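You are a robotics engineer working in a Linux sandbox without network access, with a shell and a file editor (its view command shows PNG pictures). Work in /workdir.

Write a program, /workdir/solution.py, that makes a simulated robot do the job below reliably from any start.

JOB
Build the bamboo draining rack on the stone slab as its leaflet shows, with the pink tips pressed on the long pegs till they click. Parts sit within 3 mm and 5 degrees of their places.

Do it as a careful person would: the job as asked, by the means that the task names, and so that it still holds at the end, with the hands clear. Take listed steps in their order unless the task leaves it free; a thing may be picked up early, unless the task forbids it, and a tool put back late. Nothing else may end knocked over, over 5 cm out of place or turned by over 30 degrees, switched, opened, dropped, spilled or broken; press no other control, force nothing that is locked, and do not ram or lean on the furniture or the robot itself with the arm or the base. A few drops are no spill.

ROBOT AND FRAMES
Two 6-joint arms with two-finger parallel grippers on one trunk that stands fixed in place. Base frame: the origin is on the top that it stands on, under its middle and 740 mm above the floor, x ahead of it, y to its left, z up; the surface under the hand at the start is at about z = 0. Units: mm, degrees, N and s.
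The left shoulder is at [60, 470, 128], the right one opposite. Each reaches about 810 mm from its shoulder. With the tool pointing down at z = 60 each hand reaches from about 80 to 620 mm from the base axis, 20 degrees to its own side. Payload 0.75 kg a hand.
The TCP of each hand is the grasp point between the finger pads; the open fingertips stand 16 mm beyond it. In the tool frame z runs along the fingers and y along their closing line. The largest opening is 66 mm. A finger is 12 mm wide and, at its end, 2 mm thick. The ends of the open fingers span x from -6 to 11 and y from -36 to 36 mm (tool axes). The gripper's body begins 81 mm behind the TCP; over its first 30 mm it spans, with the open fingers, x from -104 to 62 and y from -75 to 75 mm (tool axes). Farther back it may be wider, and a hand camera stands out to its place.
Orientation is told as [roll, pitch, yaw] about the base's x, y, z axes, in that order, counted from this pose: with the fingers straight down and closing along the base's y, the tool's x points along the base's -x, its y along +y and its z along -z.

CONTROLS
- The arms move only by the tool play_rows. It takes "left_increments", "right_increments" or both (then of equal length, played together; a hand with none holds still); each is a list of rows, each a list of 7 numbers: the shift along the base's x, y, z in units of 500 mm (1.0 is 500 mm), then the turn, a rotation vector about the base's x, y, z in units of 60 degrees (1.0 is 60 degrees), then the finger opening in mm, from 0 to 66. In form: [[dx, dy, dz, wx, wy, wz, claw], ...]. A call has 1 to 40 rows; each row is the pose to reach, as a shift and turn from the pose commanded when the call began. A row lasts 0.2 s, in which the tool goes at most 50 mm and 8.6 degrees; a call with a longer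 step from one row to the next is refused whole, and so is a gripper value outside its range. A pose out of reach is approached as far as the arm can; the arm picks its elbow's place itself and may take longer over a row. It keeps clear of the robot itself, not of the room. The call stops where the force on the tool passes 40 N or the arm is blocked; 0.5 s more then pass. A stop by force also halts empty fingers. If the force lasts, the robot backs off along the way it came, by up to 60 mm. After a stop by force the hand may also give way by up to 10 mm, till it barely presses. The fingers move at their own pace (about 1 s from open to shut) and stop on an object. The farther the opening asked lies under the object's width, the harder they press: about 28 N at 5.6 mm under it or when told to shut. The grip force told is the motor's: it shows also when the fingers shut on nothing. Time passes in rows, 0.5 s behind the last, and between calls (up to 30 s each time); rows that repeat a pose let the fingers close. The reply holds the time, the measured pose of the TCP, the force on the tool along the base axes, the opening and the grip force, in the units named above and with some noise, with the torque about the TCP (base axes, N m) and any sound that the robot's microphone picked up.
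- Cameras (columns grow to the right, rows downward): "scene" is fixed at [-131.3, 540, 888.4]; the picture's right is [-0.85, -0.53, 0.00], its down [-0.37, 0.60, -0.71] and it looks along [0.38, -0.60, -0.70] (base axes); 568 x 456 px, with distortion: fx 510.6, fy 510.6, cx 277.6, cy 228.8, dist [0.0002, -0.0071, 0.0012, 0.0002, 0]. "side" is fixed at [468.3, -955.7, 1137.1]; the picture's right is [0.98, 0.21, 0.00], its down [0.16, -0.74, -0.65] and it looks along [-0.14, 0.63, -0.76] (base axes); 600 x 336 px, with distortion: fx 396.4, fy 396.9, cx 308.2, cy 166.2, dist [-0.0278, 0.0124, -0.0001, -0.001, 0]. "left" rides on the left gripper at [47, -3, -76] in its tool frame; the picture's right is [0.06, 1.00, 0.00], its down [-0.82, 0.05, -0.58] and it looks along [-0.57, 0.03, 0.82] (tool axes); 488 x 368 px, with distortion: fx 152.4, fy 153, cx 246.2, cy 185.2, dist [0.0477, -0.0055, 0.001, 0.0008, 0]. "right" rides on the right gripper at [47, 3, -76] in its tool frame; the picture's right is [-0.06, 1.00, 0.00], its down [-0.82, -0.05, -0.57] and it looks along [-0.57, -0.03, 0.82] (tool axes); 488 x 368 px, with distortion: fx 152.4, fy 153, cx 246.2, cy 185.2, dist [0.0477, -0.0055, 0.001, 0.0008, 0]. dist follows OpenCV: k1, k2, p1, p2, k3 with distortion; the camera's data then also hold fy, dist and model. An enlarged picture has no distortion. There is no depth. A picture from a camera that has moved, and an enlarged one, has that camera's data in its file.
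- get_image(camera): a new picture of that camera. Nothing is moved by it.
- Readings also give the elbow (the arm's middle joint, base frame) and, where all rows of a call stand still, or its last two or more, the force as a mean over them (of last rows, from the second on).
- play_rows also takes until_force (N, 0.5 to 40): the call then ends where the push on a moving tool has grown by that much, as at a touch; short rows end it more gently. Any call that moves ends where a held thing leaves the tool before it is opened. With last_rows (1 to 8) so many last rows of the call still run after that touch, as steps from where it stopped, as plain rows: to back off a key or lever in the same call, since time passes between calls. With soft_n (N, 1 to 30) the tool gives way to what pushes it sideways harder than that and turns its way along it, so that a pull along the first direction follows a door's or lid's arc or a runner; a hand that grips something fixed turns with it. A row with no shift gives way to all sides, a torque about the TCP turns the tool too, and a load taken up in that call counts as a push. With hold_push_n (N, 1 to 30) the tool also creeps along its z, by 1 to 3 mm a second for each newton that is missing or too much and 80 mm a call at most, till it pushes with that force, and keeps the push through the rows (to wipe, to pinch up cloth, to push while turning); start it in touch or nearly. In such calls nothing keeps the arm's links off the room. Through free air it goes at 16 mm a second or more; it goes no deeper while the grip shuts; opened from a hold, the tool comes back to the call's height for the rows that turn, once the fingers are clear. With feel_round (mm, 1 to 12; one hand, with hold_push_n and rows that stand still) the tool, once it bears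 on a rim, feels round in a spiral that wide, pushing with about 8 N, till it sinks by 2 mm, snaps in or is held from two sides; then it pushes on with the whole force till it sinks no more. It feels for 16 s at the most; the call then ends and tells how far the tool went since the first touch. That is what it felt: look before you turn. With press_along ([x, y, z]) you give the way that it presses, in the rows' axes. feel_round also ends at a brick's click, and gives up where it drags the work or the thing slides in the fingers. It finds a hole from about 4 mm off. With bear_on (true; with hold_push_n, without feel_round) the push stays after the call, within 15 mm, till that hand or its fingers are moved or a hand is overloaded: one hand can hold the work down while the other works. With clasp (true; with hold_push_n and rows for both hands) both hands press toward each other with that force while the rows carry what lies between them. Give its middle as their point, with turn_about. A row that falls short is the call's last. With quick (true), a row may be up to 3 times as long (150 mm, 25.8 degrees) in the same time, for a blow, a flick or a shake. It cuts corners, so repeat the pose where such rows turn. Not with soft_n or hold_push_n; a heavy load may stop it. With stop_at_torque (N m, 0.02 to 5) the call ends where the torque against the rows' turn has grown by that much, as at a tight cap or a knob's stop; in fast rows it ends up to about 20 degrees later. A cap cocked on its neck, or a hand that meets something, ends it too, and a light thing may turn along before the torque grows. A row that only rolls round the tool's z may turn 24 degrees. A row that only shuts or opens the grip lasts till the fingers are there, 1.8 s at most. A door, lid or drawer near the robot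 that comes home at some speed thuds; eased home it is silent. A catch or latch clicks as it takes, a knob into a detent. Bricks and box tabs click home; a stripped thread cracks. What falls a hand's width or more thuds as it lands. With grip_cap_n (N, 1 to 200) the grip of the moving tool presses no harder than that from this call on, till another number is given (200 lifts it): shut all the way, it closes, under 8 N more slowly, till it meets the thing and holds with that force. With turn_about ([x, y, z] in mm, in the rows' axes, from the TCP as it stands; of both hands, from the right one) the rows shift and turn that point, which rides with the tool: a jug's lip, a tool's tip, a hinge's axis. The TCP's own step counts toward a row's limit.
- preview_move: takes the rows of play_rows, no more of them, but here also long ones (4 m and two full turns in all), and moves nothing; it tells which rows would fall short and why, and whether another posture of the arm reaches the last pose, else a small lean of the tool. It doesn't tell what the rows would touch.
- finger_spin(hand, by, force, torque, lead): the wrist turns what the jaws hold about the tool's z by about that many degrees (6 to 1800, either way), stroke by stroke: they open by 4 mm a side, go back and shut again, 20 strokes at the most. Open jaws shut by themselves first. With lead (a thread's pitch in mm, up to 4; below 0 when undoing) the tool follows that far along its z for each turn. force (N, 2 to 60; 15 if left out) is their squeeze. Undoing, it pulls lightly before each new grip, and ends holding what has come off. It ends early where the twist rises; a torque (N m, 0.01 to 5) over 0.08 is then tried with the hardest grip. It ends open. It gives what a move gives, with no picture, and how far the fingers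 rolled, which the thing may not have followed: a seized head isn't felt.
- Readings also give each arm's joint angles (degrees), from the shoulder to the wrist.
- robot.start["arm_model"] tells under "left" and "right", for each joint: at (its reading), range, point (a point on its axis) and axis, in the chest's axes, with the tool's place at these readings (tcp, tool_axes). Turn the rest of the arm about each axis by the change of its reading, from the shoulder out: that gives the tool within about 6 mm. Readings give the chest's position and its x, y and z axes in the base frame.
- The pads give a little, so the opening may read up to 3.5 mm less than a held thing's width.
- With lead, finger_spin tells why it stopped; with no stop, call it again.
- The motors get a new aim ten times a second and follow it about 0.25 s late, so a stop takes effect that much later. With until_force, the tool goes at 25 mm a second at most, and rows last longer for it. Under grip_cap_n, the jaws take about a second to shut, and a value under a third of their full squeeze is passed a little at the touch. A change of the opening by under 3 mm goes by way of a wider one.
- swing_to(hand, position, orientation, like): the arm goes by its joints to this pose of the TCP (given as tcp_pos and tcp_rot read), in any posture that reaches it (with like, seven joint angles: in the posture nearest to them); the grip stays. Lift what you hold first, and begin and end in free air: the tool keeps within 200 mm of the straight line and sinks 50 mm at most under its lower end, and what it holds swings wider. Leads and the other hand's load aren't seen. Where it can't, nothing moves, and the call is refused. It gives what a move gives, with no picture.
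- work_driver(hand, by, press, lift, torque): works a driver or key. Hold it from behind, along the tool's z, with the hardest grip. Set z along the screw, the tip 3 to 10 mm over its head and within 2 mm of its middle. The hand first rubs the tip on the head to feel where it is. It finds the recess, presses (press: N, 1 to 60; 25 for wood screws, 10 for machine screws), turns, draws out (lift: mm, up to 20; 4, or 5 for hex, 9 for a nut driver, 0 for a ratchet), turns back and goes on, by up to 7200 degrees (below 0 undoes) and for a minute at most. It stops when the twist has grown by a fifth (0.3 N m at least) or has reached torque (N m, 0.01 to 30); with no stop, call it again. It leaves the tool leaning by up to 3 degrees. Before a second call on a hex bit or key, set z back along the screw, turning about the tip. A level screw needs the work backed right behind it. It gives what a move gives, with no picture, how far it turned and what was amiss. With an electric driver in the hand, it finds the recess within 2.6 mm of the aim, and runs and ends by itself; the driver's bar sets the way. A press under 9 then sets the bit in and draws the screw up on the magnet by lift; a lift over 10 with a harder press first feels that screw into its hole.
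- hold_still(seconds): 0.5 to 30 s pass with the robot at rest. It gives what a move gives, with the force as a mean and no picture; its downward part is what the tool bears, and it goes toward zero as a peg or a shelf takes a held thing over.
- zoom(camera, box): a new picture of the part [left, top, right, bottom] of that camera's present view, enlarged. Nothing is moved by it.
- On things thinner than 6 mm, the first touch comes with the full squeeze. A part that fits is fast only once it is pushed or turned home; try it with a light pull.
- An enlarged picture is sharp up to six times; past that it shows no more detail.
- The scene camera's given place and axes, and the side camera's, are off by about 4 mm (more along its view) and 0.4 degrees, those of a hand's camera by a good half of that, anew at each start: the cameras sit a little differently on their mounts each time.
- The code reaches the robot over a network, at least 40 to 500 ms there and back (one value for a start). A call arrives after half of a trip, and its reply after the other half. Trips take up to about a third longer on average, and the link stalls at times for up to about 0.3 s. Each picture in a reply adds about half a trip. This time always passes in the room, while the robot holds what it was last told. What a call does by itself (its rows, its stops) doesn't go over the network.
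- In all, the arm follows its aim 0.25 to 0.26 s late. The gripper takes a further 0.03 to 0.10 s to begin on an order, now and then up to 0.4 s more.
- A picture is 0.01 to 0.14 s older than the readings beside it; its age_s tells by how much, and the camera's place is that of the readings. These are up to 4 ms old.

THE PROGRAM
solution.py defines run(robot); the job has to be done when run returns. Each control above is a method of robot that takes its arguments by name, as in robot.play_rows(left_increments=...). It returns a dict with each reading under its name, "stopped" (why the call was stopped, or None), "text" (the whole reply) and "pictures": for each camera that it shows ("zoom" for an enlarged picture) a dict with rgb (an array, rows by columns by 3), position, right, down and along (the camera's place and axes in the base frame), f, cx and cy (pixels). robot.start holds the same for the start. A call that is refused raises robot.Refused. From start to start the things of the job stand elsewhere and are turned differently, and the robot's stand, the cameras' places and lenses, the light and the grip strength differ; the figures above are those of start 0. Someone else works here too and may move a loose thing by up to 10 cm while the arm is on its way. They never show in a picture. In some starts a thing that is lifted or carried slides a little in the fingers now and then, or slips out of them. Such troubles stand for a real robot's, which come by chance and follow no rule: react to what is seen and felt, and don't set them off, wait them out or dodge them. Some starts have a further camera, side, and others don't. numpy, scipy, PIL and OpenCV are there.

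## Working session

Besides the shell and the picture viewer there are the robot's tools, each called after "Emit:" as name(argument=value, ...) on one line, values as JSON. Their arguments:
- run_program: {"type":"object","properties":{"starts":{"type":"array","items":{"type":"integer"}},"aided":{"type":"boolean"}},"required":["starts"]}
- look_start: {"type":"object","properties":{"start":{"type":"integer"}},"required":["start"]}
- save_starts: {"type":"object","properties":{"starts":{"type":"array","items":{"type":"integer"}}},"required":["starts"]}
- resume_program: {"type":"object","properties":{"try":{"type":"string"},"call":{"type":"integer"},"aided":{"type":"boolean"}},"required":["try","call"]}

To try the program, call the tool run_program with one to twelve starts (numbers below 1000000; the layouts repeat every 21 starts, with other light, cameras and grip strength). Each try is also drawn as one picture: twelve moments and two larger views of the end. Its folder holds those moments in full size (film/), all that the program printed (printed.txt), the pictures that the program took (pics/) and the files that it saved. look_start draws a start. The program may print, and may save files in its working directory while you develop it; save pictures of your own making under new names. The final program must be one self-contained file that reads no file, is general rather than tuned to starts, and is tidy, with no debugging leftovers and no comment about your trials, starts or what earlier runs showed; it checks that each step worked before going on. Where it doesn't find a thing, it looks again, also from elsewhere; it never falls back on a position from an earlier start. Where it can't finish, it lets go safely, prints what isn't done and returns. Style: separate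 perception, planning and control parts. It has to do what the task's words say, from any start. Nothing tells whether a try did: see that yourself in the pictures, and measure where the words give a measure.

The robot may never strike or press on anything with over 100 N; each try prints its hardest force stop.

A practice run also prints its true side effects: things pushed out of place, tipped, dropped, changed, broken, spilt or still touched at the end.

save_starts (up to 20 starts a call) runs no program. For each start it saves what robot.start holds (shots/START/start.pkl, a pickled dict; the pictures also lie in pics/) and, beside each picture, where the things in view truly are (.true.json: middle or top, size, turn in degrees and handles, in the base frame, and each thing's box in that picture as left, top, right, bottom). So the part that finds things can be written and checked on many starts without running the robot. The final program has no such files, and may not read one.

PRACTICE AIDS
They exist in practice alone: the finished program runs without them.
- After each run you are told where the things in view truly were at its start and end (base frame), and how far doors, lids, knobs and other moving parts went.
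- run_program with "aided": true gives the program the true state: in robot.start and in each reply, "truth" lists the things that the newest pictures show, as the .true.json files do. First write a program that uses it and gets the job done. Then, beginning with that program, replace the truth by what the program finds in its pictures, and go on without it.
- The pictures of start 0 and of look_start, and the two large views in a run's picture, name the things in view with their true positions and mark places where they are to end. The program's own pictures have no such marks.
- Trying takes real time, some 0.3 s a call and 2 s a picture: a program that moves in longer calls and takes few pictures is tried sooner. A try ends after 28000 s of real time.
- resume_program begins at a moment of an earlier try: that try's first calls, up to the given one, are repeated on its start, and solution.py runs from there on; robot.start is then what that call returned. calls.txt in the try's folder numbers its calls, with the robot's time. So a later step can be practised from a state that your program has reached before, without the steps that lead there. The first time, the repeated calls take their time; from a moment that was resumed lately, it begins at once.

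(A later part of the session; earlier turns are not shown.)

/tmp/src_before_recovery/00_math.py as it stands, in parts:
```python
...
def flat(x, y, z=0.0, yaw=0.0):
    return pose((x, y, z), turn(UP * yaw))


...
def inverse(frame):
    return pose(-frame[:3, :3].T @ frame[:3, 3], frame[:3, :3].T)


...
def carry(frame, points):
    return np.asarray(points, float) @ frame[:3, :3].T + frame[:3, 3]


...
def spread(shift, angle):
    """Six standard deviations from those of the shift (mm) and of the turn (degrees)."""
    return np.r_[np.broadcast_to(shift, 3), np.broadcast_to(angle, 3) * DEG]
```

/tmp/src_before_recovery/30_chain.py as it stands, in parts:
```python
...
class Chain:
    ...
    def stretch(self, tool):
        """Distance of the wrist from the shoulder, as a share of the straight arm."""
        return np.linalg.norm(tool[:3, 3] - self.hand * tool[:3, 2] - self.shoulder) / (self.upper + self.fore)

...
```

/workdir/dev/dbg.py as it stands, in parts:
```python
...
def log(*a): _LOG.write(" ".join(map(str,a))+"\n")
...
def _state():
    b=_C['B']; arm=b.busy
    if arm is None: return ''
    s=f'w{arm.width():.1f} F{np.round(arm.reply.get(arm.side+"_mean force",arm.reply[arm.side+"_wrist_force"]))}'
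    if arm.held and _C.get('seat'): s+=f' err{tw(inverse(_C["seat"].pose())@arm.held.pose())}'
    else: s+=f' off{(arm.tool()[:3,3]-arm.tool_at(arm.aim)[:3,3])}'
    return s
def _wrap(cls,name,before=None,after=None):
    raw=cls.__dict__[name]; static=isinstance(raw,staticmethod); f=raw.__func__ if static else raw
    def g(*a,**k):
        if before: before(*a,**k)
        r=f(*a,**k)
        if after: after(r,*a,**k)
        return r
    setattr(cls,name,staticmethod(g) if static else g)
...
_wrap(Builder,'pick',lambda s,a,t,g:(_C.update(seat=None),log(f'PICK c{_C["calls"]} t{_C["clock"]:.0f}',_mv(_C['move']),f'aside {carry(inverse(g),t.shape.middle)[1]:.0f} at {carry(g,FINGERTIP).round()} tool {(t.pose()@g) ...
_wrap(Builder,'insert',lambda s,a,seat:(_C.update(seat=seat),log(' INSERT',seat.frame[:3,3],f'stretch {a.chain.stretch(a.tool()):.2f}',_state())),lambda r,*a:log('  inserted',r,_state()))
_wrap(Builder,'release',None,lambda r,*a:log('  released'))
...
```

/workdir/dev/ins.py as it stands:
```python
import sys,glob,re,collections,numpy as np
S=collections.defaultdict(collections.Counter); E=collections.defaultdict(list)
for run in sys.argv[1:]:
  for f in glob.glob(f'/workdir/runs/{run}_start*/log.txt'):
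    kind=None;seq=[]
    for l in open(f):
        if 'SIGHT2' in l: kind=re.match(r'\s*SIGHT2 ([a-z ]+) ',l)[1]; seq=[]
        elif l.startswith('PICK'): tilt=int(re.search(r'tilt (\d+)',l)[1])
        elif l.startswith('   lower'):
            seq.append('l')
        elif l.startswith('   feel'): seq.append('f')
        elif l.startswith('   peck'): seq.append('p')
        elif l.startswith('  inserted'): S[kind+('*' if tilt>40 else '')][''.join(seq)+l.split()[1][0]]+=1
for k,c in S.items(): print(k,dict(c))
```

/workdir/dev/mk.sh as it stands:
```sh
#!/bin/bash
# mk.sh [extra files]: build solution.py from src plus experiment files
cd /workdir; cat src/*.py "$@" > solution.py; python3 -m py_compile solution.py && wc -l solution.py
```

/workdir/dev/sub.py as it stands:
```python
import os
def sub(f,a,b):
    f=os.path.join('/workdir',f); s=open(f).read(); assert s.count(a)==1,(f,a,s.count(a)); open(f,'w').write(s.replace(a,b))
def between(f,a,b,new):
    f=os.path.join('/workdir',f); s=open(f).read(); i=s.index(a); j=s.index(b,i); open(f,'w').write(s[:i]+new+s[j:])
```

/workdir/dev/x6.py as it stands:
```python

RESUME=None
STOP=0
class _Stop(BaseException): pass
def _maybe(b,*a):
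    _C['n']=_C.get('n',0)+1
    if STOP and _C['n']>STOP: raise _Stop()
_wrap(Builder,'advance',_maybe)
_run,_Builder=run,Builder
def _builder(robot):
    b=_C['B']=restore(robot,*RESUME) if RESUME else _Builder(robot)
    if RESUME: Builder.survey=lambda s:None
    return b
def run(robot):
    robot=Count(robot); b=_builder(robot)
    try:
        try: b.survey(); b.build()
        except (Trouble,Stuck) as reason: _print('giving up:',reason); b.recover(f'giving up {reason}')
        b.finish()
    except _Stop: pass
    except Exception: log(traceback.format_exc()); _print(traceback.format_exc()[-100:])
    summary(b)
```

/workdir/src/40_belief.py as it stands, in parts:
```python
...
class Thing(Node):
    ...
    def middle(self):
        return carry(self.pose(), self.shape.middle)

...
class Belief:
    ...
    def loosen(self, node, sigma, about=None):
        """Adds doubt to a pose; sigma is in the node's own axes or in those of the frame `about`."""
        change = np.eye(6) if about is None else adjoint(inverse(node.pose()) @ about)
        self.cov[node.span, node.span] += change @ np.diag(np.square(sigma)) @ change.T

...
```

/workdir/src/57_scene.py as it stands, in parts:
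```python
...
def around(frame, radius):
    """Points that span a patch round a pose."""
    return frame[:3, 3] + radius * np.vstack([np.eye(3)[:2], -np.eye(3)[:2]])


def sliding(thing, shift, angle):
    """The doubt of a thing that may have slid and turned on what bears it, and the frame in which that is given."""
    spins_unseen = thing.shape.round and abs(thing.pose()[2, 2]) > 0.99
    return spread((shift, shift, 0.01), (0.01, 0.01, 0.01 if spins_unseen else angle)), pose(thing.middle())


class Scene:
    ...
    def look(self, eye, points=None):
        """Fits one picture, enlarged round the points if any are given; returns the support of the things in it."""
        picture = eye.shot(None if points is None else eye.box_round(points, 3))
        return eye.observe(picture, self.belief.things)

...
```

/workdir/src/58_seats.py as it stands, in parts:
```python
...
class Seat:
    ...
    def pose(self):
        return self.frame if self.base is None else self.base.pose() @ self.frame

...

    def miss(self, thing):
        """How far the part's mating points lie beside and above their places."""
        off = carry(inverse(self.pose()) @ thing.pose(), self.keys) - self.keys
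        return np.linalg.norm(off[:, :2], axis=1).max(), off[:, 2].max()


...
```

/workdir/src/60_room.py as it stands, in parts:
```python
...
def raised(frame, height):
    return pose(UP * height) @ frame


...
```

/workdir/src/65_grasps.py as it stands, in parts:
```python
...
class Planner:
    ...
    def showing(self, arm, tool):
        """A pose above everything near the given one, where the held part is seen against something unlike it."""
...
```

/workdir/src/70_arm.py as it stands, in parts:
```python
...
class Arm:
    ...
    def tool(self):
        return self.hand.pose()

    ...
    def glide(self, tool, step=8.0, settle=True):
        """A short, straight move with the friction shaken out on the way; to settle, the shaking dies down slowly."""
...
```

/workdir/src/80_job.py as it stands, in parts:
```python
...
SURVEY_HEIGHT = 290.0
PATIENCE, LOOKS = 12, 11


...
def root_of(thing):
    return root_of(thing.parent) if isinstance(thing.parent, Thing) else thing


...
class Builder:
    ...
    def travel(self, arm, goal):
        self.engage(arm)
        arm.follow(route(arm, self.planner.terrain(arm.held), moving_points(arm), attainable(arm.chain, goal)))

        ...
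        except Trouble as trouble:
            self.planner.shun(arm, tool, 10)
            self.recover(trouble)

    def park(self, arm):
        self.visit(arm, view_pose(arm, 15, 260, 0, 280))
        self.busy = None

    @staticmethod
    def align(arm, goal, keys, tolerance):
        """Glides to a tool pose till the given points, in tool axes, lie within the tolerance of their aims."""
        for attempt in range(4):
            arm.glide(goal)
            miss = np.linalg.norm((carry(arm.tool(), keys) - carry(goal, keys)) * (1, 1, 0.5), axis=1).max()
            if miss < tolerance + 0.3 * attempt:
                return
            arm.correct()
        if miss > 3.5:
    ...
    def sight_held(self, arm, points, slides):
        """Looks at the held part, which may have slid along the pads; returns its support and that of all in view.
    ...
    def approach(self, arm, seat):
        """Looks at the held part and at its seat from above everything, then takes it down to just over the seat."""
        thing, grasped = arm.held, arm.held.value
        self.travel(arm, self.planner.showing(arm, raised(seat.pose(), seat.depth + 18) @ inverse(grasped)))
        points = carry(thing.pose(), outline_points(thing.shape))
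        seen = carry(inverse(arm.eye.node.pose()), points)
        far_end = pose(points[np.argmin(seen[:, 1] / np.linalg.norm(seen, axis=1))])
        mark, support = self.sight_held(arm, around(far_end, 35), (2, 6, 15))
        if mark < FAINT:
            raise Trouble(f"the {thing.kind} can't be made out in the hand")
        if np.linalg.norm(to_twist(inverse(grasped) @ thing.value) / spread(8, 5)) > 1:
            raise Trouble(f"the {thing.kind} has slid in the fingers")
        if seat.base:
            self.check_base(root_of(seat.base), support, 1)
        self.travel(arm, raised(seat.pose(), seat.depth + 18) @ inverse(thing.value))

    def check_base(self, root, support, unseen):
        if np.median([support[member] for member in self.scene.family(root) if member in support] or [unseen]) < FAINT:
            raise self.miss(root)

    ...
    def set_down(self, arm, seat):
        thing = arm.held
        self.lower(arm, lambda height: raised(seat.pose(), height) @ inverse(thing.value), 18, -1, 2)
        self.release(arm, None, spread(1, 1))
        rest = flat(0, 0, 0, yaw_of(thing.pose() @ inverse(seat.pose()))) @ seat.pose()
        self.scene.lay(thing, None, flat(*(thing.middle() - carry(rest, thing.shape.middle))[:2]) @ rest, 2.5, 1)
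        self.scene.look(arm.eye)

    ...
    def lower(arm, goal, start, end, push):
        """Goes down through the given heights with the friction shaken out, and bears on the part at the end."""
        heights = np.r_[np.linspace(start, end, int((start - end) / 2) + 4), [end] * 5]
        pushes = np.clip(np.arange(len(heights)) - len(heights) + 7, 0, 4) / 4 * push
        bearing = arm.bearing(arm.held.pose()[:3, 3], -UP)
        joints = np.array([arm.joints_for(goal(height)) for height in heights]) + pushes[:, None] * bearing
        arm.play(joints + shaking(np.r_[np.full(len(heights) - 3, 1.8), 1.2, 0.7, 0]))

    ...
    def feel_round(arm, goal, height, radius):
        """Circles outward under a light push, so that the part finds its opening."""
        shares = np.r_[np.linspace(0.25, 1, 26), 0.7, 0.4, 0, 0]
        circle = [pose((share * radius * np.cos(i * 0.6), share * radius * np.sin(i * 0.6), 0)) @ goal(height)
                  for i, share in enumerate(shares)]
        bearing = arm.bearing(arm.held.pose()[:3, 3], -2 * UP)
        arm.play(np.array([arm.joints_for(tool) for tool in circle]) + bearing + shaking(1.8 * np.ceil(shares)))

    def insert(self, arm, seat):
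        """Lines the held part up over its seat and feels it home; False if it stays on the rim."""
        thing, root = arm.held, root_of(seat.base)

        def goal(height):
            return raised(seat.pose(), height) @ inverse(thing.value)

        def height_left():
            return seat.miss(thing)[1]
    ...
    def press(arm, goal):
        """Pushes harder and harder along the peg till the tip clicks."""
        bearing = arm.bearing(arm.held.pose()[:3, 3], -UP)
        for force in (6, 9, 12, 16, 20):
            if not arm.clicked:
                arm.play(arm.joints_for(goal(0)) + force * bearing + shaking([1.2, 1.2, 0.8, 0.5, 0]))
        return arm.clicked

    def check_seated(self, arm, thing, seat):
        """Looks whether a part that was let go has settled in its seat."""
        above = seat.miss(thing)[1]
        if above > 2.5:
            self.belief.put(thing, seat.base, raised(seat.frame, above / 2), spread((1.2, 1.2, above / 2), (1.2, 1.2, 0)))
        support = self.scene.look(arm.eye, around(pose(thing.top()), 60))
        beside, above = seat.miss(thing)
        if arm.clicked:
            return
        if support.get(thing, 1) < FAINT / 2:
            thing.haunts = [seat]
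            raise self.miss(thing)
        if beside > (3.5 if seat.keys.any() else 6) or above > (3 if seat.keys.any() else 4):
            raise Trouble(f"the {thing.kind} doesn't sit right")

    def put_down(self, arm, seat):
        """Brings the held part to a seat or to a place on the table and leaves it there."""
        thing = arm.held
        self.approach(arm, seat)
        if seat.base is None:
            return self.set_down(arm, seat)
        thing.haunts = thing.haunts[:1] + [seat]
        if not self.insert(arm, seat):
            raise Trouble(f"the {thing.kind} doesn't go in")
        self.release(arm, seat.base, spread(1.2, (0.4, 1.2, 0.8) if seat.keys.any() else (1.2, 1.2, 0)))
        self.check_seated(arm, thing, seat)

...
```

```bash
cd /workdir && python3 - <<'EOF'
exec(open('dev/sub.py').read())
between('src/80_job.py','    def insert(self','    @staticmethod\n    def press','''    def line_up(self, arm, seat):
        """Looks closely at the held part and its seat together, and brings the one just over the other."""
        thing, root, way = arm.held, root_of(seat.base), seat.way(arm.held)
        mouth = around(raised(seat.pose(), seat.depth), 45)
        self.belief.loosen(root, *sliding(root, 0.8, 0.25))
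        if seat.base is not root:
            self.belief.loosen(seat.base, spread((0.2, 0.2, 0.1), (0.6, 0.6, 0)))
        self.check_base(root, self.sight_held(arm, mouth, (0.5, 5))[1], 0)
        arm.glide(way(seat.depth + 4))
        self.scene.look(arm.eye, mouth)
        self.align(arm, way(seat.depth + 2.5), carry(thing.value, seat.keys), 1.2)

    def insert(self, arm, seat):
        """Feels the held part home, trying round about if it stays on the rim; False if it doesn't get there."""
        def left():
            return seat.miss(arm.held)[1]

        entry, arm.clicked = seat.depth - 4, False
        for aside in PECKS:
            way = seat.way(arm.held, aside)
            self.lower(arm, way, seat.depth + (5 if any(aside) else 2.5), entry, 0)
            if left() > entry + 2:
                self.feel_round(arm, way, entry, 3.0)
            if left() <= entry + 2 or arm.clicked:
                break
        else:
            return False
        self.lower(arm, way, entry, 0, 3)
        if seat.kind == "tip":
            return self.press(arm, way) or left() < 1
        if left() > 1.5:
            self.feel_round(arm, way, 0, 2.0)
        return left() < max(2.5, seat.depth - 10)

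''')
sub('src/80_job.py','''        thing.haunts = thing.haunts[:1] + [seat]
''','''        thing.haunts = thing.haunts[:1] + [seat]
        self.line_up(arm, seat)
''')
sub('src/80_job.py','PATIENCE, LOOKS = 12, 11\n','PECKS = ((0, 0), (2.5, 0), (-2.5, 0), (0, 2.5), (0, -2.5))\nPATIENCE, LOOKS = 12, 11\n')
sub('src/80_job.py','self.lower(arm, lambda height: raised(seat.pose(), height) @ inverse(thing.value), 18, -1, 2)','self.lower(arm, seat.way(thing), 18, -1, 2)')
sub('src/58_seats.py','''    def miss(self, thing):''','''    def way(self, thing, aside=(0, 0)):
        """The tool's pose, by the height left to go, that brings a held part down into the seat or a little aside of it."""
        return lambda height: flat(*aside, height) @ self.pose() @ inverse(thing.value)

    def miss(self, thing):''')
sub('src/80_job.py','''        self.travel(arm, self.planner.showing(arm, raised(seat.pose(), seat.depth + 18) @ inverse(grasped)))''','''        self.travel(arm, self.planner.showing(arm, seat.way(thing)(seat.depth + 18)))''')
sub('src/80_job.py','''        self.travel(arm, raised(seat.pose(), seat.depth + 18) @ inverse(thing.value))''','''        self.travel(arm, seat.way(thing)(seat.depth + 18))''')
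s=open('src/80_job.py').read()
i=s.index('    @staticmethod\n    def lower'); j=s.index('    def check_seated')
s=s[:i]+s[i:j].replace('goal','way')+s[j:]
open('src/80_job.py','w').write(s)
sub('dev/dbg.py',"_wrap(Builder,'insert',lambda s,a,seat:(_C.update(seat=seat),log(' INSERT',seat.frame[:3,3],f'stretch {a.chain.stretch(a.tool()):.2f}',_state())),lambda r,*a:log('  inserted',r,_state()))",
"_wrap(Builder,'line_up',lambda s,a,seat:(_C.update(seat=seat),log(' INSERT',seat.frame[:3,3],f'stretch {a.chain.stretch(a.tool()):.2f}',_state())))\n_wrap(Builder,'insert',None,lambda r,s,a,seat:log('  inserted',r,_state(),'tool',(a.held.pose()-seat.pose())[:3,3]@a.tool()[:3,:3]))\n_wrap(Builder,'examine',None,lambda r,s,p:log(' EXAMINED',p.middle(),p.pose()[:3,2],p.doubtful))")
EOF
sed -n '/def approach/,/def check_seated/p' src/80_job.py | head -120; python3 dev/dry.py 3
```

```text
    def approach(self, arm, seat):
        """Looks at the held part and at its seat from above everything, then takes it down to just over the seat."""
        thing, grasped = arm.held, arm.held.value
        self.travel(arm, self.planner.showing(arm, seat.way(thing)(seat.depth + 18)))
        points = carry(thing.pose(), outline_points(thing.shape))
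        seen = carry(inverse(arm.eye.node.pose()), points)
        far_end = pose(points[np.argmin(seen[:, 1] / np.linalg.norm(seen, axis=1))])
        mark, support = self.sight_held(arm, around(far_end, 35), (2, 6, 15))
        if mark < FAINT:
            raise Trouble(f"the {thing.kind} can't be made out in the hand")
        if np.linalg.norm(to_twist(inverse(grasped) @ thing.value) / spread(8, 5)) > 1:
            raise Trouble(f"the {thing.kind} has slid in the fingers")
        if seat.base:
            self.check_base(root_of(seat.base), support, 1)
        self.travel(arm, seat.way(thing)(seat.depth + 18))

    def check_base(self, root, support, unseen):
        if np.median([support[member] for member in self.scene.family(root) if member in support] or [unseen]) < FAINT:
            raise self.miss(root)

    def release(self, arm, parent, sigma):
        thing = arm.held
        arm.relax()
        where, grasp, arm.held = thing.pose(), inverse(thing.value), None
        self.belief.put(thing, parent, where if parent is None else inverse(parent.pose()) @ where, sigma)
        arm.set_grip(opening_for(self.planner.terrain(thing), arm.tool(), girth(thing.shape, grasp)))
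        arm.follow(rise(arm, arm.tool(), arm.tool()[2, 3] + overhang(thing.shape, where, grasp) + HOVER))

    def set_down(self, arm, seat):
        thing = arm.held
        self.lower(arm, seat.way(thing), 18, -1, 2)
        self.release(arm, None, spread(1, 1))
        rest = flat(0, 0, 0, yaw_of(thing.pose() @ inverse(seat.pose()))) @ seat.pose()
        self.scene.lay(thing, None, flat(*(thing.middle() - carry(rest, thing.shape.middle))[:2]) @ rest, 2.5, 1)
        self.scene.look(arm.eye)

    @staticmethod
    def lower(arm, way, start, end, push):
        """Goes down through the given heights with the friction shaken out, and bears on the part at the end."""
        heights = np.r_[np.linspace(start, end, int((start - end) / 2) + 4), [end] * 5]
        pushes = np.clip(np.arange(len(heights)) - len(heights) + 7, 0, 4) / 4 * push
        bearing = arm.bearing(arm.held.pose()[:3, 3], -UP)
        joints = np.array([arm.joints_for(way(height)) for height in heights]) + pushes[:, None] * bearing
        arm.play(joints + shaking(np.r_[np.full(len(heights) - 3, 1.8), 1.2, 0.7, 0]))

    @staticmethod
    def feel_round(arm, way, height, radius):
        """Circles outward under a light push, so that the part finds its opening."""
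        shares = np.r_[np.linspace(0.25, 1, 26), 0.7, 0.4, 0, 0]
        circle = [pose((share * radius * np.cos(i * 0.6), share * radius * np.sin(i * 0.6), 0)) @ way(height)
                  for i, share in enumerate(shares)]
        bearing = arm.bearing(arm.held.pose()[:3, 3], -2 * UP)
        arm.play(np.array([arm.joints_for(tool) for tool in circle]) + bearing + shaking(1.8 * np.ceil(shares)))

    def line_up(self, arm, seat):
        """Looks closely at the held part and its seat together, and brings the one just over the other."""
        thing, root, way = arm.held, root_of(seat.base), seat.way(arm.held)
        mouth = around(raised(seat.pose(), seat.depth), 45)
        self.belief.loosen(root, *sliding(root, 0.8, 0.25))
        if seat.base is not root:
            self.belief.loosen(seat.base, spread((0.2, 0.2, 0.1), (0.6, 0.6, 0)))
        self.check_base(root, self.sight_held(arm, mouth, (0.5, 5))[1], 0)
        arm.glide(way(seat.depth + 4))
        self.scene.look(arm.eye, mouth)
        self.align(arm, way(seat.depth + 2.5), carry(thing.value, seat.keys), 1.2)

    def insert(self, arm, seat):
        """Feels the held part home, trying round about if it stays on the rim; False if it doesn't get there."""
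        def left():
            return seat.miss(arm.held)[1]

        entry, arm.clicked = seat.depth - 4, False
        for aside in PECKS:
            way = seat.way(arm.held, aside)
            self.lower(arm, way, seat.depth + (5 if any(aside) else 2.5), entry, 0)
            if left() > entry + 2:
                self.feel_round(arm, way, entry, 3.0)
            if left() <= entry + 2 or arm.clicked:
                break
        else:
            return False
        self.lower(arm, way, entry, 0, 3)
        if seat.kind == "tip":
            return self.press(arm, way) or left() < 1
        if left() > 1.5:
            self.feel_round(arm, way, 0, 2.0)
        return left() < max(2.5, seat.depth - 10)

    @staticmethod
    def press(arm, way):
        """Pushes harder and harder along the peg till the tip clicks."""
        bearing = arm.bearing(arm.held.pose()[:3, 3], -UP)
        for force in (6, 9, 12, 16, 20):
            if not arm.clicked:
                arm.play(arm.joints_for(way(0)) + force * bearing + shaking([1.2, 1.2, 0.8, 0.5, 0]))
        return arm.clicked

    def check_seated(self, arm, thing, seat):
3 r:r2t15 r2t0 b:r0t0 r2t15 l5t30 r3t15 p:l~0t0 r0t0 l:r0t0 r0t0 r0t0 r0t0 t:r1t0 r1t9 r4t9 r8t40 s:r0t12 r0t12 r0t0 r0t0 c:r0t12 30s rows3110 calls367 []
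```

```bash
cd /workdir && python3 - <<'EOF'
exec(open('dev/sub.py').read())
sub('src/80_job.py','return self.press(arm, way) or left() < 1','return self.press(arm, way)')
EOF
sed -i 's/^STOP=.*/STOP=1/' dev/x6.py; dev/mk.sh dev/dbg.py dev/x6.py dev/x7.py
```

```text
2804 solution.py
```

Emit:
run_program(starts=[64], aided=true)

```text
start 64: the program ran to its end; ended at 153 s after 103 calls; force stops 0; side effects: none; picture: runs/033_start64/film.png
truly, at the start (base frame, mm): drip slab middle [300.0, -145.0, 11.0], turned -89.0 degrees; notched rail middle [429.0, -116.0, 19.0], turned -94.0 degrees; notched rail middle [477.0, -135.0, 19.0], turned -90.0 degrees; cross bar middle [107.0, 49.0, 10.0], turned 2.0 degrees; cross bar middle [266.0, 166.0, 10.0], turned 8.0 degrees; cross bar middle [316.0, 154.0, 10.0], turned 3.0 degrees; cross bar middle [166.0, -1.0, 10.0], turned 164.0 degrees; long peg middle [219.0, -350.0, 69.0], turned -97.0 degrees; long peg middle [260.0, -354.0, 69.0], turned -97.0 degrees; long peg middle [301.0, -359.0, 69.0], turned -97.0 degrees; long peg middle [341.0, -364.0, 69.0], turned -97.0 degrees; short peg middle [214.0, -393.0, 46.0], turned -97.0 degrees; short peg middle [255.0, -398.0, 46.0], turned -97.0 degrees; short peg middle [295.0, -403.0, 46.0], turned -97.0 degrees; short peg middle [336.0, -408.0, 46.0], turned -97.0 degrees; cup plate middle [430.0, 138.0, 7.0], turned -23.0 degrees
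truly, at the end (base frame, mm): drip slab middle [300.0, -145.0, 11.0], turned -89.0 degrees; notched rail middle [250.0, -145.0, 33.0], turned -89.0 degrees; notched rail middle [477.0, -135.0, 19.0], turned -90.0 degrees; cross bar middle [107.0, 49.0, 10.0], turned 2.0 degrees; cross bar middle [266.0, 166.0, 10.0], turned 8.0 degrees; cross bar middle [316.0, 154.0, 10.0], turned 3.0 degrees; cross bar middle [166.0, -1.0, 10.0], turned 164.0 degrees; long peg middle [219.0, -350.0, 69.0], turned -97.0 degrees; long peg middle [260.0, -354.0, 69.0], turned -97.0 degrees; long peg middle [301.0, -359.0, 69.0], turned -97.0 degrees; long peg middle [341.0, -364.0, 69.0], turned -97.0 degrees; short peg middle [214.0, -393.0, 46.0], turned -97.0 degrees; short peg middle [255.0, -398.0, 46.0], turned -97.0 degrees; short peg middle [295.0, -403.0, 46.0], turned -97.0 degrees; short peg middle [336.0, -408.0, 46.0], turned -97.0 degrees; cup plate middle [430.0, 138.0, 7.0], turned -23.0 degrees
open: {'rail': 1, 'bar': 4, 'plate': 1, 'long peg': 4, 'tip': 4, 'short peg': 4, 'cup': 1} 103 153
```

```bash
cd /workdir && sed -i 's/^STOP=.*/STOP=0/' dev/x6.py; dev/mk.sh dev/dbg.py dev/x6.py dev/x7.py
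```

```text
2804 solution.py
```

Emit:
run_program(starts=[63,64,65,66,67,68,69,70,72,73], aided=true)

```text
start 63: the program ran to its end; ended at 1572 s after 831 calls; force stops 1, the hardest at 42 N; side effects: none; picture: runs/034_start63/film.png
truly, at the start (base frame, mm): drip slab middle [293.0, -137.0, 11.0], turned -90.0 degrees; notched rail middle [417.0, -115.0, 19.0], turned -86.0 degrees; notched rail middle [472.0, -82.0, 19.0], turned -91.0 degrees; cross bar middle [191.0, 161.0, 10.0], turned -7.0 degrees; cross bar middle [286.0, 211.0, 10.0], turned -172.0 degrees; cross bar middle [148.0, -175.0, 10.0], turned 165.0 degrees; cross bar middle [346.0, 143.0, 10.0], turned 8.0 degrees; long peg middle [209.0, -347.0, 69.0], turned -108.0 degrees; long peg middle [248.0, -359.0, 69.0], turned -108.0 degrees; long peg middle [287.0, -372.0, 69.0], turned -108.0 degrees; long peg middle [326.0, -384.0, 69.0], turned -108.0 degrees; short peg middle [195.0, -389.0, 46.0], turned -108.0 degrees; short peg middle [234.0, -401.0, 46.0], turned -108.0 degrees; short peg middle [273.0, -414.0, 46.0], turned -108.0 degrees; short peg middle [312.0, -426.0, 46.0], turned -108.0 degrees; cup plate middle [517.0, 214.0, 7.0], turned 177.0 degrees
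truly, at the end (base frame, mm): drip slab middle [293.0, -137.0, 11.0], turned -90.0 degrees; notched rail middle [343.0, -137.0, 33.0], turned -89.0 degrees; notched rail middle [243.0, -138.0, 33.0], turned -89.0 degrees; cross bar middle [292.0, -93.0, 34.0], turned 91.0 degrees; cross bar middle [291.0, -47.0, 34.0], turned -89.0 degrees; cross bar middle [293.0, -138.0, 34.0], turned 91.0 degrees; cross bar middle [291.0, -2.0, 34.0], turned 91.0 degrees; long peg middle [341.0, -1.0, 83.0], turned -42.0 degrees; long peg middle [342.0, -47.0, 83.0], turned -28.0 degrees; long peg middle [241.0, -48.0, 83.0], turned -60.0 degrees; long peg middle [241.0, -3.0, 83.0], turned -15.0 degrees; short peg middle [243.0, -138.0, 60.0], turned -48.0 degrees; short peg middle [343.0, -137.0, 60.0], turned -13.0 degrees; short peg middle [342.0, -92.0, 60.0], turned 0.0 degrees; short peg middle [242.0, -93.0, 60.0], turned -31.0 degrees; cup plate middle [293.0, -233.0, 45.0], turned 91.0 degrees
open: {} 831 1572

start 64: the program ran to its end; ended at 1599 s after 899 calls; force stops 0; side effects: none; picture: runs/034_start64/film.png
truly, at the start (base frame, mm): drip slab middle [300.0, -145.0, 11.0], turned -89.0 degrees; notched rail middle [429.0, -116.0, 19.0], turned -94.0 degrees; notched rail middle [477.0, -135.0, 19.0], turned -90.0 degrees; cross bar middle [107.0, 49.0, 10.0], turned 2.0 degrees; cross bar middle [266.0, 166.0, 10.0], turned 8.0 degrees; cross bar middle [316.0, 154.0, 10.0], turned 3.0 degrees; cross bar middle [166.0, -1.0, 10.0], turned 164.0 degrees; long peg middle [219.0, -350.0, 69.0], turned -97.0 degrees; long peg middle [260.0, -354.0, 69.0], turned -97.0 degrees; long peg middle [301.0, -359.0, 69.0], turned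 -97.0 degrees; long peg middle [341.0, -364.0, 69.0], turned -97.0 degrees; short peg middle [214.0, -393.0, 46.0], turned -97.0 degrees; short peg middle [255.0, -398.0, 46.0], turned -97.0 degrees; short peg middle [295.0, -403.0, 46.0], turned -97.0 degrees; short peg middle [336.0, -408.0, 46.0], turned -97.0 degrees; cup plate middle [430.0, 138.0, 7.0], turned -23.0 degrees
truly, at the end (base frame, mm): drip slab middle [300.0, -145.0, 11.0], turned -89.0 degrees; notched rail middle [249.0, -146.0, 33.0], turned -89.0 degrees; notched rail middle [350.0, -145.0, 33.0], turned -89.0 degrees; cross bar middle [299.0, -145.0, 34.0], turned -89.0 degrees; cross bar middle [298.0, -55.0, 34.0], turned 90.0 degrees; cross bar middle [298.0, -10.0, 34.0], turned -89.0 degrees; cross bar middle [299.0, -100.0, 34.0], turned 91.0 degrees; long peg middle [348.0, -10.0, 83.0], turned -42.0 degrees; long peg middle [248.0, -11.0, 83.0], turned -60.0 degrees; long peg middle [349.0, -54.0, 83.0], turned 0.0 degrees; long peg middle [248.0, -55.0, 83.0], turned -146.0 degrees; short peg middle [249.0, -101.0, 60.0], turned -12.0 degrees; short peg middle [350.0, -144.0, 60.0], turned -147.0 degrees; short peg middle [249.0, -146.0, 60.0], turned -44.0 degrees; short peg middle [349.0, -100.0, 60.0], turned -167.0 degrees; cup plate middle [301.0, -240.0, 45.0], turned -90.0 degrees
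open: {} 899 1599

start 65: the program ran to its end; ended at 1787 s after 867 calls; force stops 0; side effects: none; picture: runs/034_start65/film.png
truly, at the start (base frame, mm): drip slab middle [274.0, -134.0, 11.0], turned -85.0 degrees; notched rail middle [430.0, -123.0, 19.0], turned -88.0 degrees; notched rail middle [477.0, -135.0, 19.0], turned -90.0 degrees; cross bar middle [179.0, 132.0, 10.0], turned -20.0 degrees; cross bar middle [294.0, 172.0, 10.0], turned 2.0 degrees; cross bar middle [334.0, 130.0, 10.0], turned 0.0 degrees; cross bar middle [376.0, 149.0, 10.0], turned 0.0 degrees; long peg middle [238.0, -341.0, 69.0], turned -90.0 degrees; long peg middle [279.0, -341.0, 69.0], turned -90.0 degrees; long peg middle [320.0, -341.0, 69.0], turned -90.0 degrees; long peg middle [361.0, -341.0, 69.0], turned -90.0 degrees; short peg middle [238.0, -385.0, 46.0], turned -90.0 degrees; short peg middle [279.0, -385.0, 46.0], turned -90.0 degrees; short peg middle [320.0, -385.0, 46.0], turned -90.0 degrees; short peg middle [361.0, -385.0, 46.0], turned -90.0 degrees; cup plate middle [454.0, 125.0, 7.0], turned 7.0 degrees
truly, at the end (base frame, mm): drip slab middle [274.0, -134.0, 11.0], turned -85.0 degrees; notched rail middle [324.0, -130.0, 33.0], turned -85.0 degrees; notched rail middle [224.0, -138.0, 33.0], turned -85.0 degrees; cross bar middle [274.0, -134.0, 34.0], turned 95.0 degrees; cross bar middle [262.0, 1.0, 34.0], turned 95.0 degrees; cross bar middle [270.0, -89.0, 34.0], turned -85.0 degrees; cross bar middle [266.0, -44.0, 34.0], turned -85.0 degrees; long peg middle [312.0, 5.0, 83.0], turned -38.0 degrees; long peg middle [216.0, -48.0, 83.0], turned -97.0 degrees; long peg middle [212.0, -4.0, 83.0],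 turned -26.0 degrees; long peg middle [316.0, -40.0, 83.0], turned 12.0 degrees; short peg middle [224.0, -138.0, 60.0], turned 4.0 degrees; short peg middle [320.0, -85.0, 60.0], turned -40.0 degrees; short peg middle [220.0, -93.0, 60.0], turned -7.0 degrees; short peg middle [323.0, -130.0, 60.0], turned -24.0 degrees; cup plate middle [282.0, -228.0, 45.0], turned -85.0 degrees
open: {} 867 1786

start 66: the program ran to its end; ended at 1353 s after 747 calls; force stops 0; side effects: none; picture: runs/034_start66/film.png
truly, at the start (base frame, mm): drip slab middle [141.0, -187.0, 11.0], turned -165.0 degrees; notched rail middle [387.0, -15.0, 19.0], turned -92.0 degrees; notched rail middle [482.0, -127.0, 19.0], turned -91.0 degrees; cross bar middle [231.0, 112.0, 10.0], turned -177.0 degrees; cross bar middle [274.0, 168.0, 10.0], turned -3.0 degrees; cross bar middle [331.0, 45.0, 10.0], turned -1.0 degrees; cross bar middle [141.0, 38.0, 10.0], turned 165.0 degrees; long peg middle [319.0, -347.0, 69.0], turned -92.0 degrees; long peg middle [360.0, -349.0, 69.0], turned -92.0 degrees; long peg middle [401.0, -350.0, 69.0], turned -92.0 degrees; long peg middle [442.0, -351.0, 69.0], turned -92.0 degrees; short peg middle [317.0, -391.0, 46.0], turned -92.0 degrees; short peg middle [358.0, -393.0, 46.0], turned -92.0 degrees; short peg middle [399.0, -394.0, 46.0], turned -92.0 degrees; short peg middle [440.0, -395.0, 46.0], turned -92.0 degrees; cup plate middle [460.0, 129.0, 7.0], turned 5.0 degrees
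truly, at the end (base frame, mm): drip slab middle [141.0, -187.0, 11.0], turned -165.0 degrees; notched rail middle [128.0, -139.0, 33.0], turned -165.0 degrees; notched rail middle [154.0, -235.0, 33.0], turned -165.0 degrees; cross bar middle [184.0, -175.0, 34.0], turned 15.0 degrees; cross bar middle [141.0, -187.0, 34.0], turned 15.0 degrees; cross bar middle [227.0, -163.0, 34.0], turned -165.0 degrees; cross bar middle [271.0, -151.0, 34.0], turned -165.0 degrees; long peg middle [241.0, -211.0, 83.0], turned -91.0 degrees; long peg middle [258.0, -103.0, 83.0], turned -73.0 degrees; long peg middle [284.0, -199.0, 83.0], turned 1.0 degrees; long peg middle [214.0, -115.0, 83.0], turned -31.0 degrees; short peg middle [171.0, -127.0, 60.0], turned -88.0 degrees; short peg middle [154.0, -235.0, 60.0], turned 3.0 degrees; short peg middle [128.0, -139.0, 60.0], turned -73.0 degrees; short peg middle [198.0, -224.0, 60.0], turned 107.0 degrees; cup plate middle [50.0, -212.0, 45.0], turned 15.0 degrees
open: {} 747 1353

start 67: the program ran to its end; ended at 1349 s after 703 calls; force stops 0; side effects: none; picture: runs/034_start67/film.png
truly, at the start (base frame, mm): drip slab middle [308.0, -130.0, 11.0], turned -87.0 degrees; notched rail middle [428.0, -170.0, 19.0], turned -88.0 degrees; notched rail middle [476.0, -168.0, 19.0], turned -89.0 degrees; cross bar middle [241.0, 198.0, 10.0], turned 141.0 degrees; cross bar middle [148.0, 115.0, 10.0], turned 180.0 degrees; cross bar middle [337.0, 124.0, 10.0], turned 3.0 degrees; cross bar middle [393.0, 130.0, 10.0], turned -5.0 degrees; long peg middle [205.0, -333.0, 69.0], turned -107.0 degrees; long peg middle [244.0, -345.0, 69.0], turned -107.0 degrees; long peg middle [283.0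, -357.0, 69.0], turned -107.0 degrees; long peg middle [322.0, -369.0, 69.0], turned -107.0 degrees; short peg middle [192.0, -375.0, 46.0], turned -107.0 degrees; short peg middle [231.0, -387.0, 46.0], turned -107.0 degrees; short peg middle [270.0, -399.0, 46.0], turned -107.0 degrees; short peg middle [309.0, -411.0, 46.0], turned -107.0 degrees; cup plate middle [464.0, 152.0, 7.0], turned -1.0 degrees
truly, at the end (base frame, mm): drip slab middle [308.0, -130.0, 11.0], turned -87.0 degrees; notched rail middle [357.0, -128.0, 33.0], turned -87.0 degrees; notched rail middle [257.0, -133.0, 33.0], turned -87.0 degrees; cross bar middle [303.0, -40.0, 34.0], turned -87.0 degrees; cross bar middle [307.0, -130.0, 34.0], turned 93.0 degrees; cross bar middle [305.0, -86.0, 34.0], turned 93.0 degrees; cross bar middle [301.0, 4.0, 34.0], turned 92.0 degrees; long peg middle [351.0, 6.0, 83.0], turned -40.0 degrees; long peg middle [353.0, -38.0, 83.0], turned -28.0 degrees; long peg middle [251.0, 2.0, 83.0], turned -42.0 degrees; long peg middle [253.0, -43.0, 83.0], turned -29.0 degrees; short peg middle [257.0, -133.0, 60.0], turned -72.0 degrees; short peg middle [357.0, -128.0, 60.0], turned 3.0 degrees; short peg middle [255.0, -88.0, 60.0], turned -164.0 degrees; short peg middle [355.0, -83.0, 60.0], turned -11.0 degrees; cup plate middle [312.0, -225.0, 45.0], turned -88.0 degrees
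open: {} 703 1348

start 68: the program ran to its end; ended at 1665 s after 844 calls; force stops 0; side effects: none; picture: runs/034_start68/film.png
truly, at the start (base frame, mm): drip slab middle [300.0, -135.0, 11.0], turned -90.0 degrees; notched rail middle [418.0, -199.0, 19.0], turned -89.0 degrees; notched rail middle [484.0, -171.0, 19.0], turned -86.0 degrees; cross bar middle [216.0, 148.0, 10.0], turned -18.0 degrees; cross bar middle [282.0, 131.0, 10.0], turned -176.0 degrees; cross bar middle [52.0, 158.0, 10.0], turned 18.0 degrees; cross bar middle [358.0, 114.0, 10.0], turned 2.0 degrees; long peg middle [248.0, -360.0, 69.0], turned -91.0 degrees; long peg middle [289.0, -361.0, 69.0], turned -91.0 degrees; long peg middle [330.0, -362.0, 69.0], turned -91.0 degrees; long peg middle [371.0, -363.0, 69.0], turned -91.0 degrees; short peg middle [247.0, -404.0, 46.0], turned -91.0 degrees; short peg middle [288.0, -405.0, 46.0], turned -91.0 degrees; short peg middle [329.0, -406.0, 46.0], turned -91.0 degrees; short peg middle [370.0, -407.0, 46.0], turned -91.0 degrees; cup plate middle [457.0, 86.0, 7.0], turned -13.0 degrees
truly, at the end (base frame, mm): drip slab middle [300.0, -135.0, 11.0], turned -90.0 degrees; notched rail middle [250.0, -135.0, 33.0], turned -90.0 degrees; notched rail middle [350.0, -134.0, 33.0], turned -90.0 degrees; cross bar middle [300.0, -135.0, 34.0], turned 90.0 degrees; cross bar middle [300.0, -45.0, 34.0], turned -90.0 degrees; cross bar middle [300.0, -90.0, 34.0], turned 90.0 degrees; cross bar middle [300.0, 0.0, 34.0], turned 90.0 degrees; long peg middle [301.0, -380.0, 32.0], turned -105.0 degrees; long peg middle [282.0, -362.0, 69.0], turned -92.0 degrees; long peg middle [323.0, -363.0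, 69.0], turned -92.0 degrees; long peg middle [365.0, -364.0, 69.0], turned -92.0 degrees; short peg middle [350.0, -89.0, 60.0], turned -32.0 degrees; short peg middle [350.0, -135.0, 60.0], turned -28.0 degrees; short peg middle [249.0, -136.0, 60.0], turned -104.0 degrees; short peg middle [250.0, -90.0, 60.0], turned -151.0 degrees; cup plate middle [300.0, -230.0, 45.0], turned -90.0 degrees
stuck long peg too many setbacks with a long peg
open: {'long peg': 4, 'tip': 4} 844 1665

start 69: the program ran to its end; ended at 1674 s after 901 calls; force stops 0; side effects: none; picture: runs/034_start69/film.png
truly, at the start (base frame, mm): drip slab middle [300.0, -135.0, 11.0], turned -90.0 degrees; notched rail middle [411.0, -127.0, 19.0], turned -92.0 degrees; notched rail middle [480.0, -138.0, 19.0], turned -92.0 degrees; cross bar middle [113.0, 191.0, 10.0], turned 46.0 degrees; cross bar middle [316.0, 134.0, 10.0], turned 25.0 degrees; cross bar middle [124.0, -16.0, 10.0], turned 46.0 degrees; cross bar middle [473.0, 112.0, 10.0], turned 88.0 degrees; long peg middle [274.0, -355.0, 69.0], turned -102.0 degrees; long peg middle [314.0, -363.0, 69.0], turned -102.0 degrees; long peg middle [355.0, -372.0, 69.0], turned -102.0 degrees; long peg middle [395.0, -381.0, 69.0], turned -102.0 degrees; short peg middle [265.0, -398.0, 46.0], turned -102.0 degrees; short peg middle [305.0, -406.0, 46.0], turned -102.0 degrees; short peg middle [345.0, -415.0, 46.0], turned -102.0 degrees; short peg middle [385.0, -424.0, 46.0], turned -102.0 degrees; cup plate middle [536.0, 194.0, 7.0], turned 84.0 degrees
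truly, at the end (base frame, mm): drip slab middle [300.0, -135.0, 11.0], turned -90.0 degrees; notched rail middle [350.0, -135.0, 33.0], turned -90.0 degrees; notched rail middle [250.0, -135.0, 33.0], turned -90.0 degrees; cross bar middle [300.0, 0.0, 34.0], turned 90.0 degrees; cross bar middle [299.0, -45.0, 34.0], turned 90.0 degrees; cross bar middle [299.0, -90.0, 34.0], turned -90.0 degrees; cross bar middle [300.0, -135.0, 34.0], turned 90.0 degrees; long peg middle [350.0, 1.0, 83.0], turned -37.0 degrees; long peg middle [250.0, 0.0, 83.0], turned -28.0 degrees; long peg middle [349.0, -45.0, 83.0], turned -11.0 degrees; long peg middle [250.0, -45.0, 83.0], turned -34.0 degrees; short peg middle [350.0, -90.0, 60.0], turned -11.0 degrees; short peg middle [249.0, -90.0, 60.0], turned -13.0 degrees; short peg middle [250.0, -135.0, 60.0], turned -48.0 degrees; short peg middle [350.0, -135.0, 60.0], turned -14.0 degrees; cup plate middle [300.0, -230.0, 45.0], turned -90.0 degrees
open: {} 901 1674

start 70: the program ran to its end; ended at 1636 s after 889 calls; force stops 0; side effects: none; picture: runs/034_start70/film.png
truly, at the start (base frame, mm): drip slab middle [300.0, -135.0, 11.0], turned -90.0 degrees; notched rail middle [430.0, -138.0, 19.0], turned -86.0 degrees; notched rail middle [490.0, -118.0, 19.0], turned -92.0 degrees; cross bar middle [133.0, -68.0, 10.0], turned 136.0 degrees; cross bar middle [114.0, 103.0, 10.0], turned -19.0 degrees; cross bar middle [410.0, 91.0, 10.0], turned -88.0 degrees; cross bar middle [261.0, 165.0, 10.0], turned 150.0 degrees; long peg middle [260.0, -383.0, 69.0], turned -67.0 degrees; long peg middle [298.0, -367.0, 69.0], turned -67.0 degrees; long peg middle [335.0, -352.0, 69.0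], turned -67.0 degrees; long peg middle [373.0, -336.0, 69.0], turned -67.0 degrees; short peg middle [277.0, -424.0, 46.0], turned -67.0 degrees; short peg middle [315.0, -408.0, 46.0], turned -67.0 degrees; short peg middle [352.0, -392.0, 46.0], turned -67.0 degrees; short peg middle [390.0, -376.0, 46.0], turned -67.0 degrees; cup plate middle [514.0, 194.0, 7.0], turned 93.0 degrees
truly, at the end (base frame, mm): drip slab middle [300.0, -135.0, 11.0], turned -90.0 degrees; notched rail middle [350.0, -135.0, 33.0], turned -90.0 degrees; notched rail middle [250.0, -135.0, 33.0], turned -90.0 degrees; cross bar middle [300.0, -135.0, 34.0], turned -90.0 degrees; cross bar middle [300.0, -91.0, 34.0], turned -90.0 degrees; cross bar middle [300.0, -45.0, 34.0], turned -90.0 degrees; cross bar middle [300.0, 0.0, 34.0], turned 90.0 degrees; long peg middle [350.0, 0.0, 83.0], turned -15.0 degrees; long peg middle [249.0, 0.0, 83.0], turned -54.0 degrees; long peg middle [350.0, -45.0, 83.0], turned 101.0 degrees; long peg middle [249.0, -45.0, 83.0], turned -12.0 degrees; short peg middle [250.0, -90.0, 60.0], turned 13.0 degrees; short peg middle [350.0, -91.0, 60.0], turned 14.0 degrees; short peg middle [249.0, -136.0, 60.0], turned -2.0 degrees; short peg middle [350.0, -135.0, 60.0], turned 7.0 degrees; cup plate middle [300.0, -230.0, 45.0], turned 90.0 degrees
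open: {} 889 1636

start 72: the program ran to its end; ended at 1526 s after 769 calls; force stops 0; side effects: none; picture: runs/034_start72/film.png
truly, at the start (base frame, mm): drip slab middle [165.0, -107.0, 11.0], turned -86.0 degrees; notched rail middle [407.0, -180.0, 19.0], turned -79.0 degrees; notched rail middle [477.0, -135.0, 19.0], turned -90.0 degrees; cross bar middle [185.0, 219.0, 10.0], turned 159.0 degrees; cross bar middle [265.0, 207.0, 10.0], turned -169.0 degrees; cross bar middle [327.0, 103.0, 10.0], turned 0.0 degrees; cross bar middle [381.0, 129.0, 10.0], turned 15.0 degrees; long peg middle [162.0, -334.0, 69.0], turned -82.0 degrees; long peg middle [203.0, -329.0, 69.0], turned -82.0 degrees; long peg middle [244.0, -323.0, 69.0], turned -82.0 degrees; long peg middle [284.0, -317.0, 69.0], turned -82.0 degrees; short peg middle [168.0, -378.0, 46.0], turned -82.0 degrees; short peg middle [209.0, -372.0, 46.0], turned -82.0 degrees; short peg middle [249.0, -367.0, 46.0], turned -82.0 degrees; short peg middle [290.0, -361.0, 46.0], turned -82.0 degrees; cup plate middle [458.0, 149.0, 7.0], turned 1.0 degrees
truly, at the end (base frame, mm): drip slab middle [165.0, -107.0, 11.0], turned -86.0 degrees; notched rail middle [215.0, -103.0, 33.0], turned -86.0 degrees; notched rail middle [115.0, -111.0, 33.0], turned -86.0 degrees; cross bar middle [157.0, 28.0, 34.0], turned -86.0 degrees; cross bar middle [162.0, -62.0, 34.0], turned 94.0 degrees; cross bar middle [165.0, -107.0, 34.0], turned 94.0 degrees; cross bar middle [159.0, -17.0, 34.0], turned 94.0 degrees; long peg middle [206.0, 31.0, 83.0], turned -26.0 degrees; long peg middle [109.0, -20.0, 83.0], turned 17.0 degrees; long peg middle [209.0, -13.0, 83.0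], turned -44.0 degrees; long peg middle [106.0, 24.0, 83.0], turned -28.0 degrees; short peg middle [115.0, -111.0, 60.0], turned 123.0 degrees; short peg middle [212.0, -58.0, 60.0], turned 4.0 degrees; short peg middle [112.0, -66.0, 60.0], turned -160.0 degrees; short peg middle [215.0, -103.0, 60.0], turned 103.0 degrees; cup plate middle [171.0, -201.0, 45.0], turned -86.0 degrees
open: {} 769 1526

start 73: the program ran to its end; ended at 2089 s after 1047 calls; force stops 0; side effects: none; picture: runs/034_start73/film.png
truly, at the start (base frame, mm): drip slab middle [299.0, -131.0, 11.0], turned -90.0 degrees; notched rail middle [412.0, -173.0, 19.0], turned -88.0 degrees; notched rail middle [466.0, -167.0, 19.0], turned -92.0 degrees; cross bar middle [111.0, 56.0, 10.0], turned 9.0 degrees; cross bar middle [178.0, 14.0, 10.0], turned -4.0 degrees; cross bar middle [318.0, 130.0, 10.0], turned -26.0 degrees; cross bar middle [183.0, 221.0, 10.0], turned -24.0 degrees; long peg middle [218.0, -362.0, 69.0], turned -77.0 degrees; long peg middle [258.0, -352.0, 69.0], turned -77.0 degrees; long peg middle [298.0, -343.0, 69.0], turned -77.0 degrees; long peg middle [338.0, -334.0, 69.0], turned -77.0 degrees; short peg middle [228.0, -404.0, 46.0], turned -77.0 degrees; short peg middle [268.0, -395.0, 46.0], turned -77.0 degrees; short peg middle [308.0, -386.0, 46.0], turned -77.0 degrees; short peg middle [348.0, -376.0, 46.0], turned -77.0 degrees; cup plate middle [547.0, 237.0, 7.0], turned 174.0 degrees
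truly, at the end (base frame, mm): drip slab middle [299.0, -130.0, 11.0], turned -90.0 degrees; notched rail middle [249.0, -131.0, 33.0], turned -90.0 degrees; notched rail middle [349.0, -130.0, 33.0], turned -90.0 degrees; cross bar middle [299.0, -86.0, 34.0], turned -90.0 degrees; cross bar middle [299.0, -131.0, 34.0], turned -90.0 degrees; cross bar middle [300.0, -41.0, 34.0], turned 90.0 degrees; cross bar middle [300.0, 4.0, 34.0], turned 90.0 degrees; long peg middle [350.0, 4.0, 83.0], turned -42.0 degrees; long peg middle [350.0, -41.0, 83.0], turned -28.0 degrees; long peg middle [250.0, -41.0, 83.0], turned 135.0 degrees; long peg middle [249.0, 4.0, 83.0], turned -15.0 degrees; short peg middle [249.0, -131.0, 60.0], turned 58.0 degrees; short peg middle [249.0, -86.0, 60.0], turned 0.0 degrees; short peg middle [349.0, -86.0, 60.0], turned 0.0 degrees; short peg middle [349.0, -131.0, 60.0], turned 77.0 degrees; cup plate middle [299.0, -226.0, 45.0], turned 90.0 degrees
stuck tip a tip can't be found
open: {'tip': 1} 1047 2089
```

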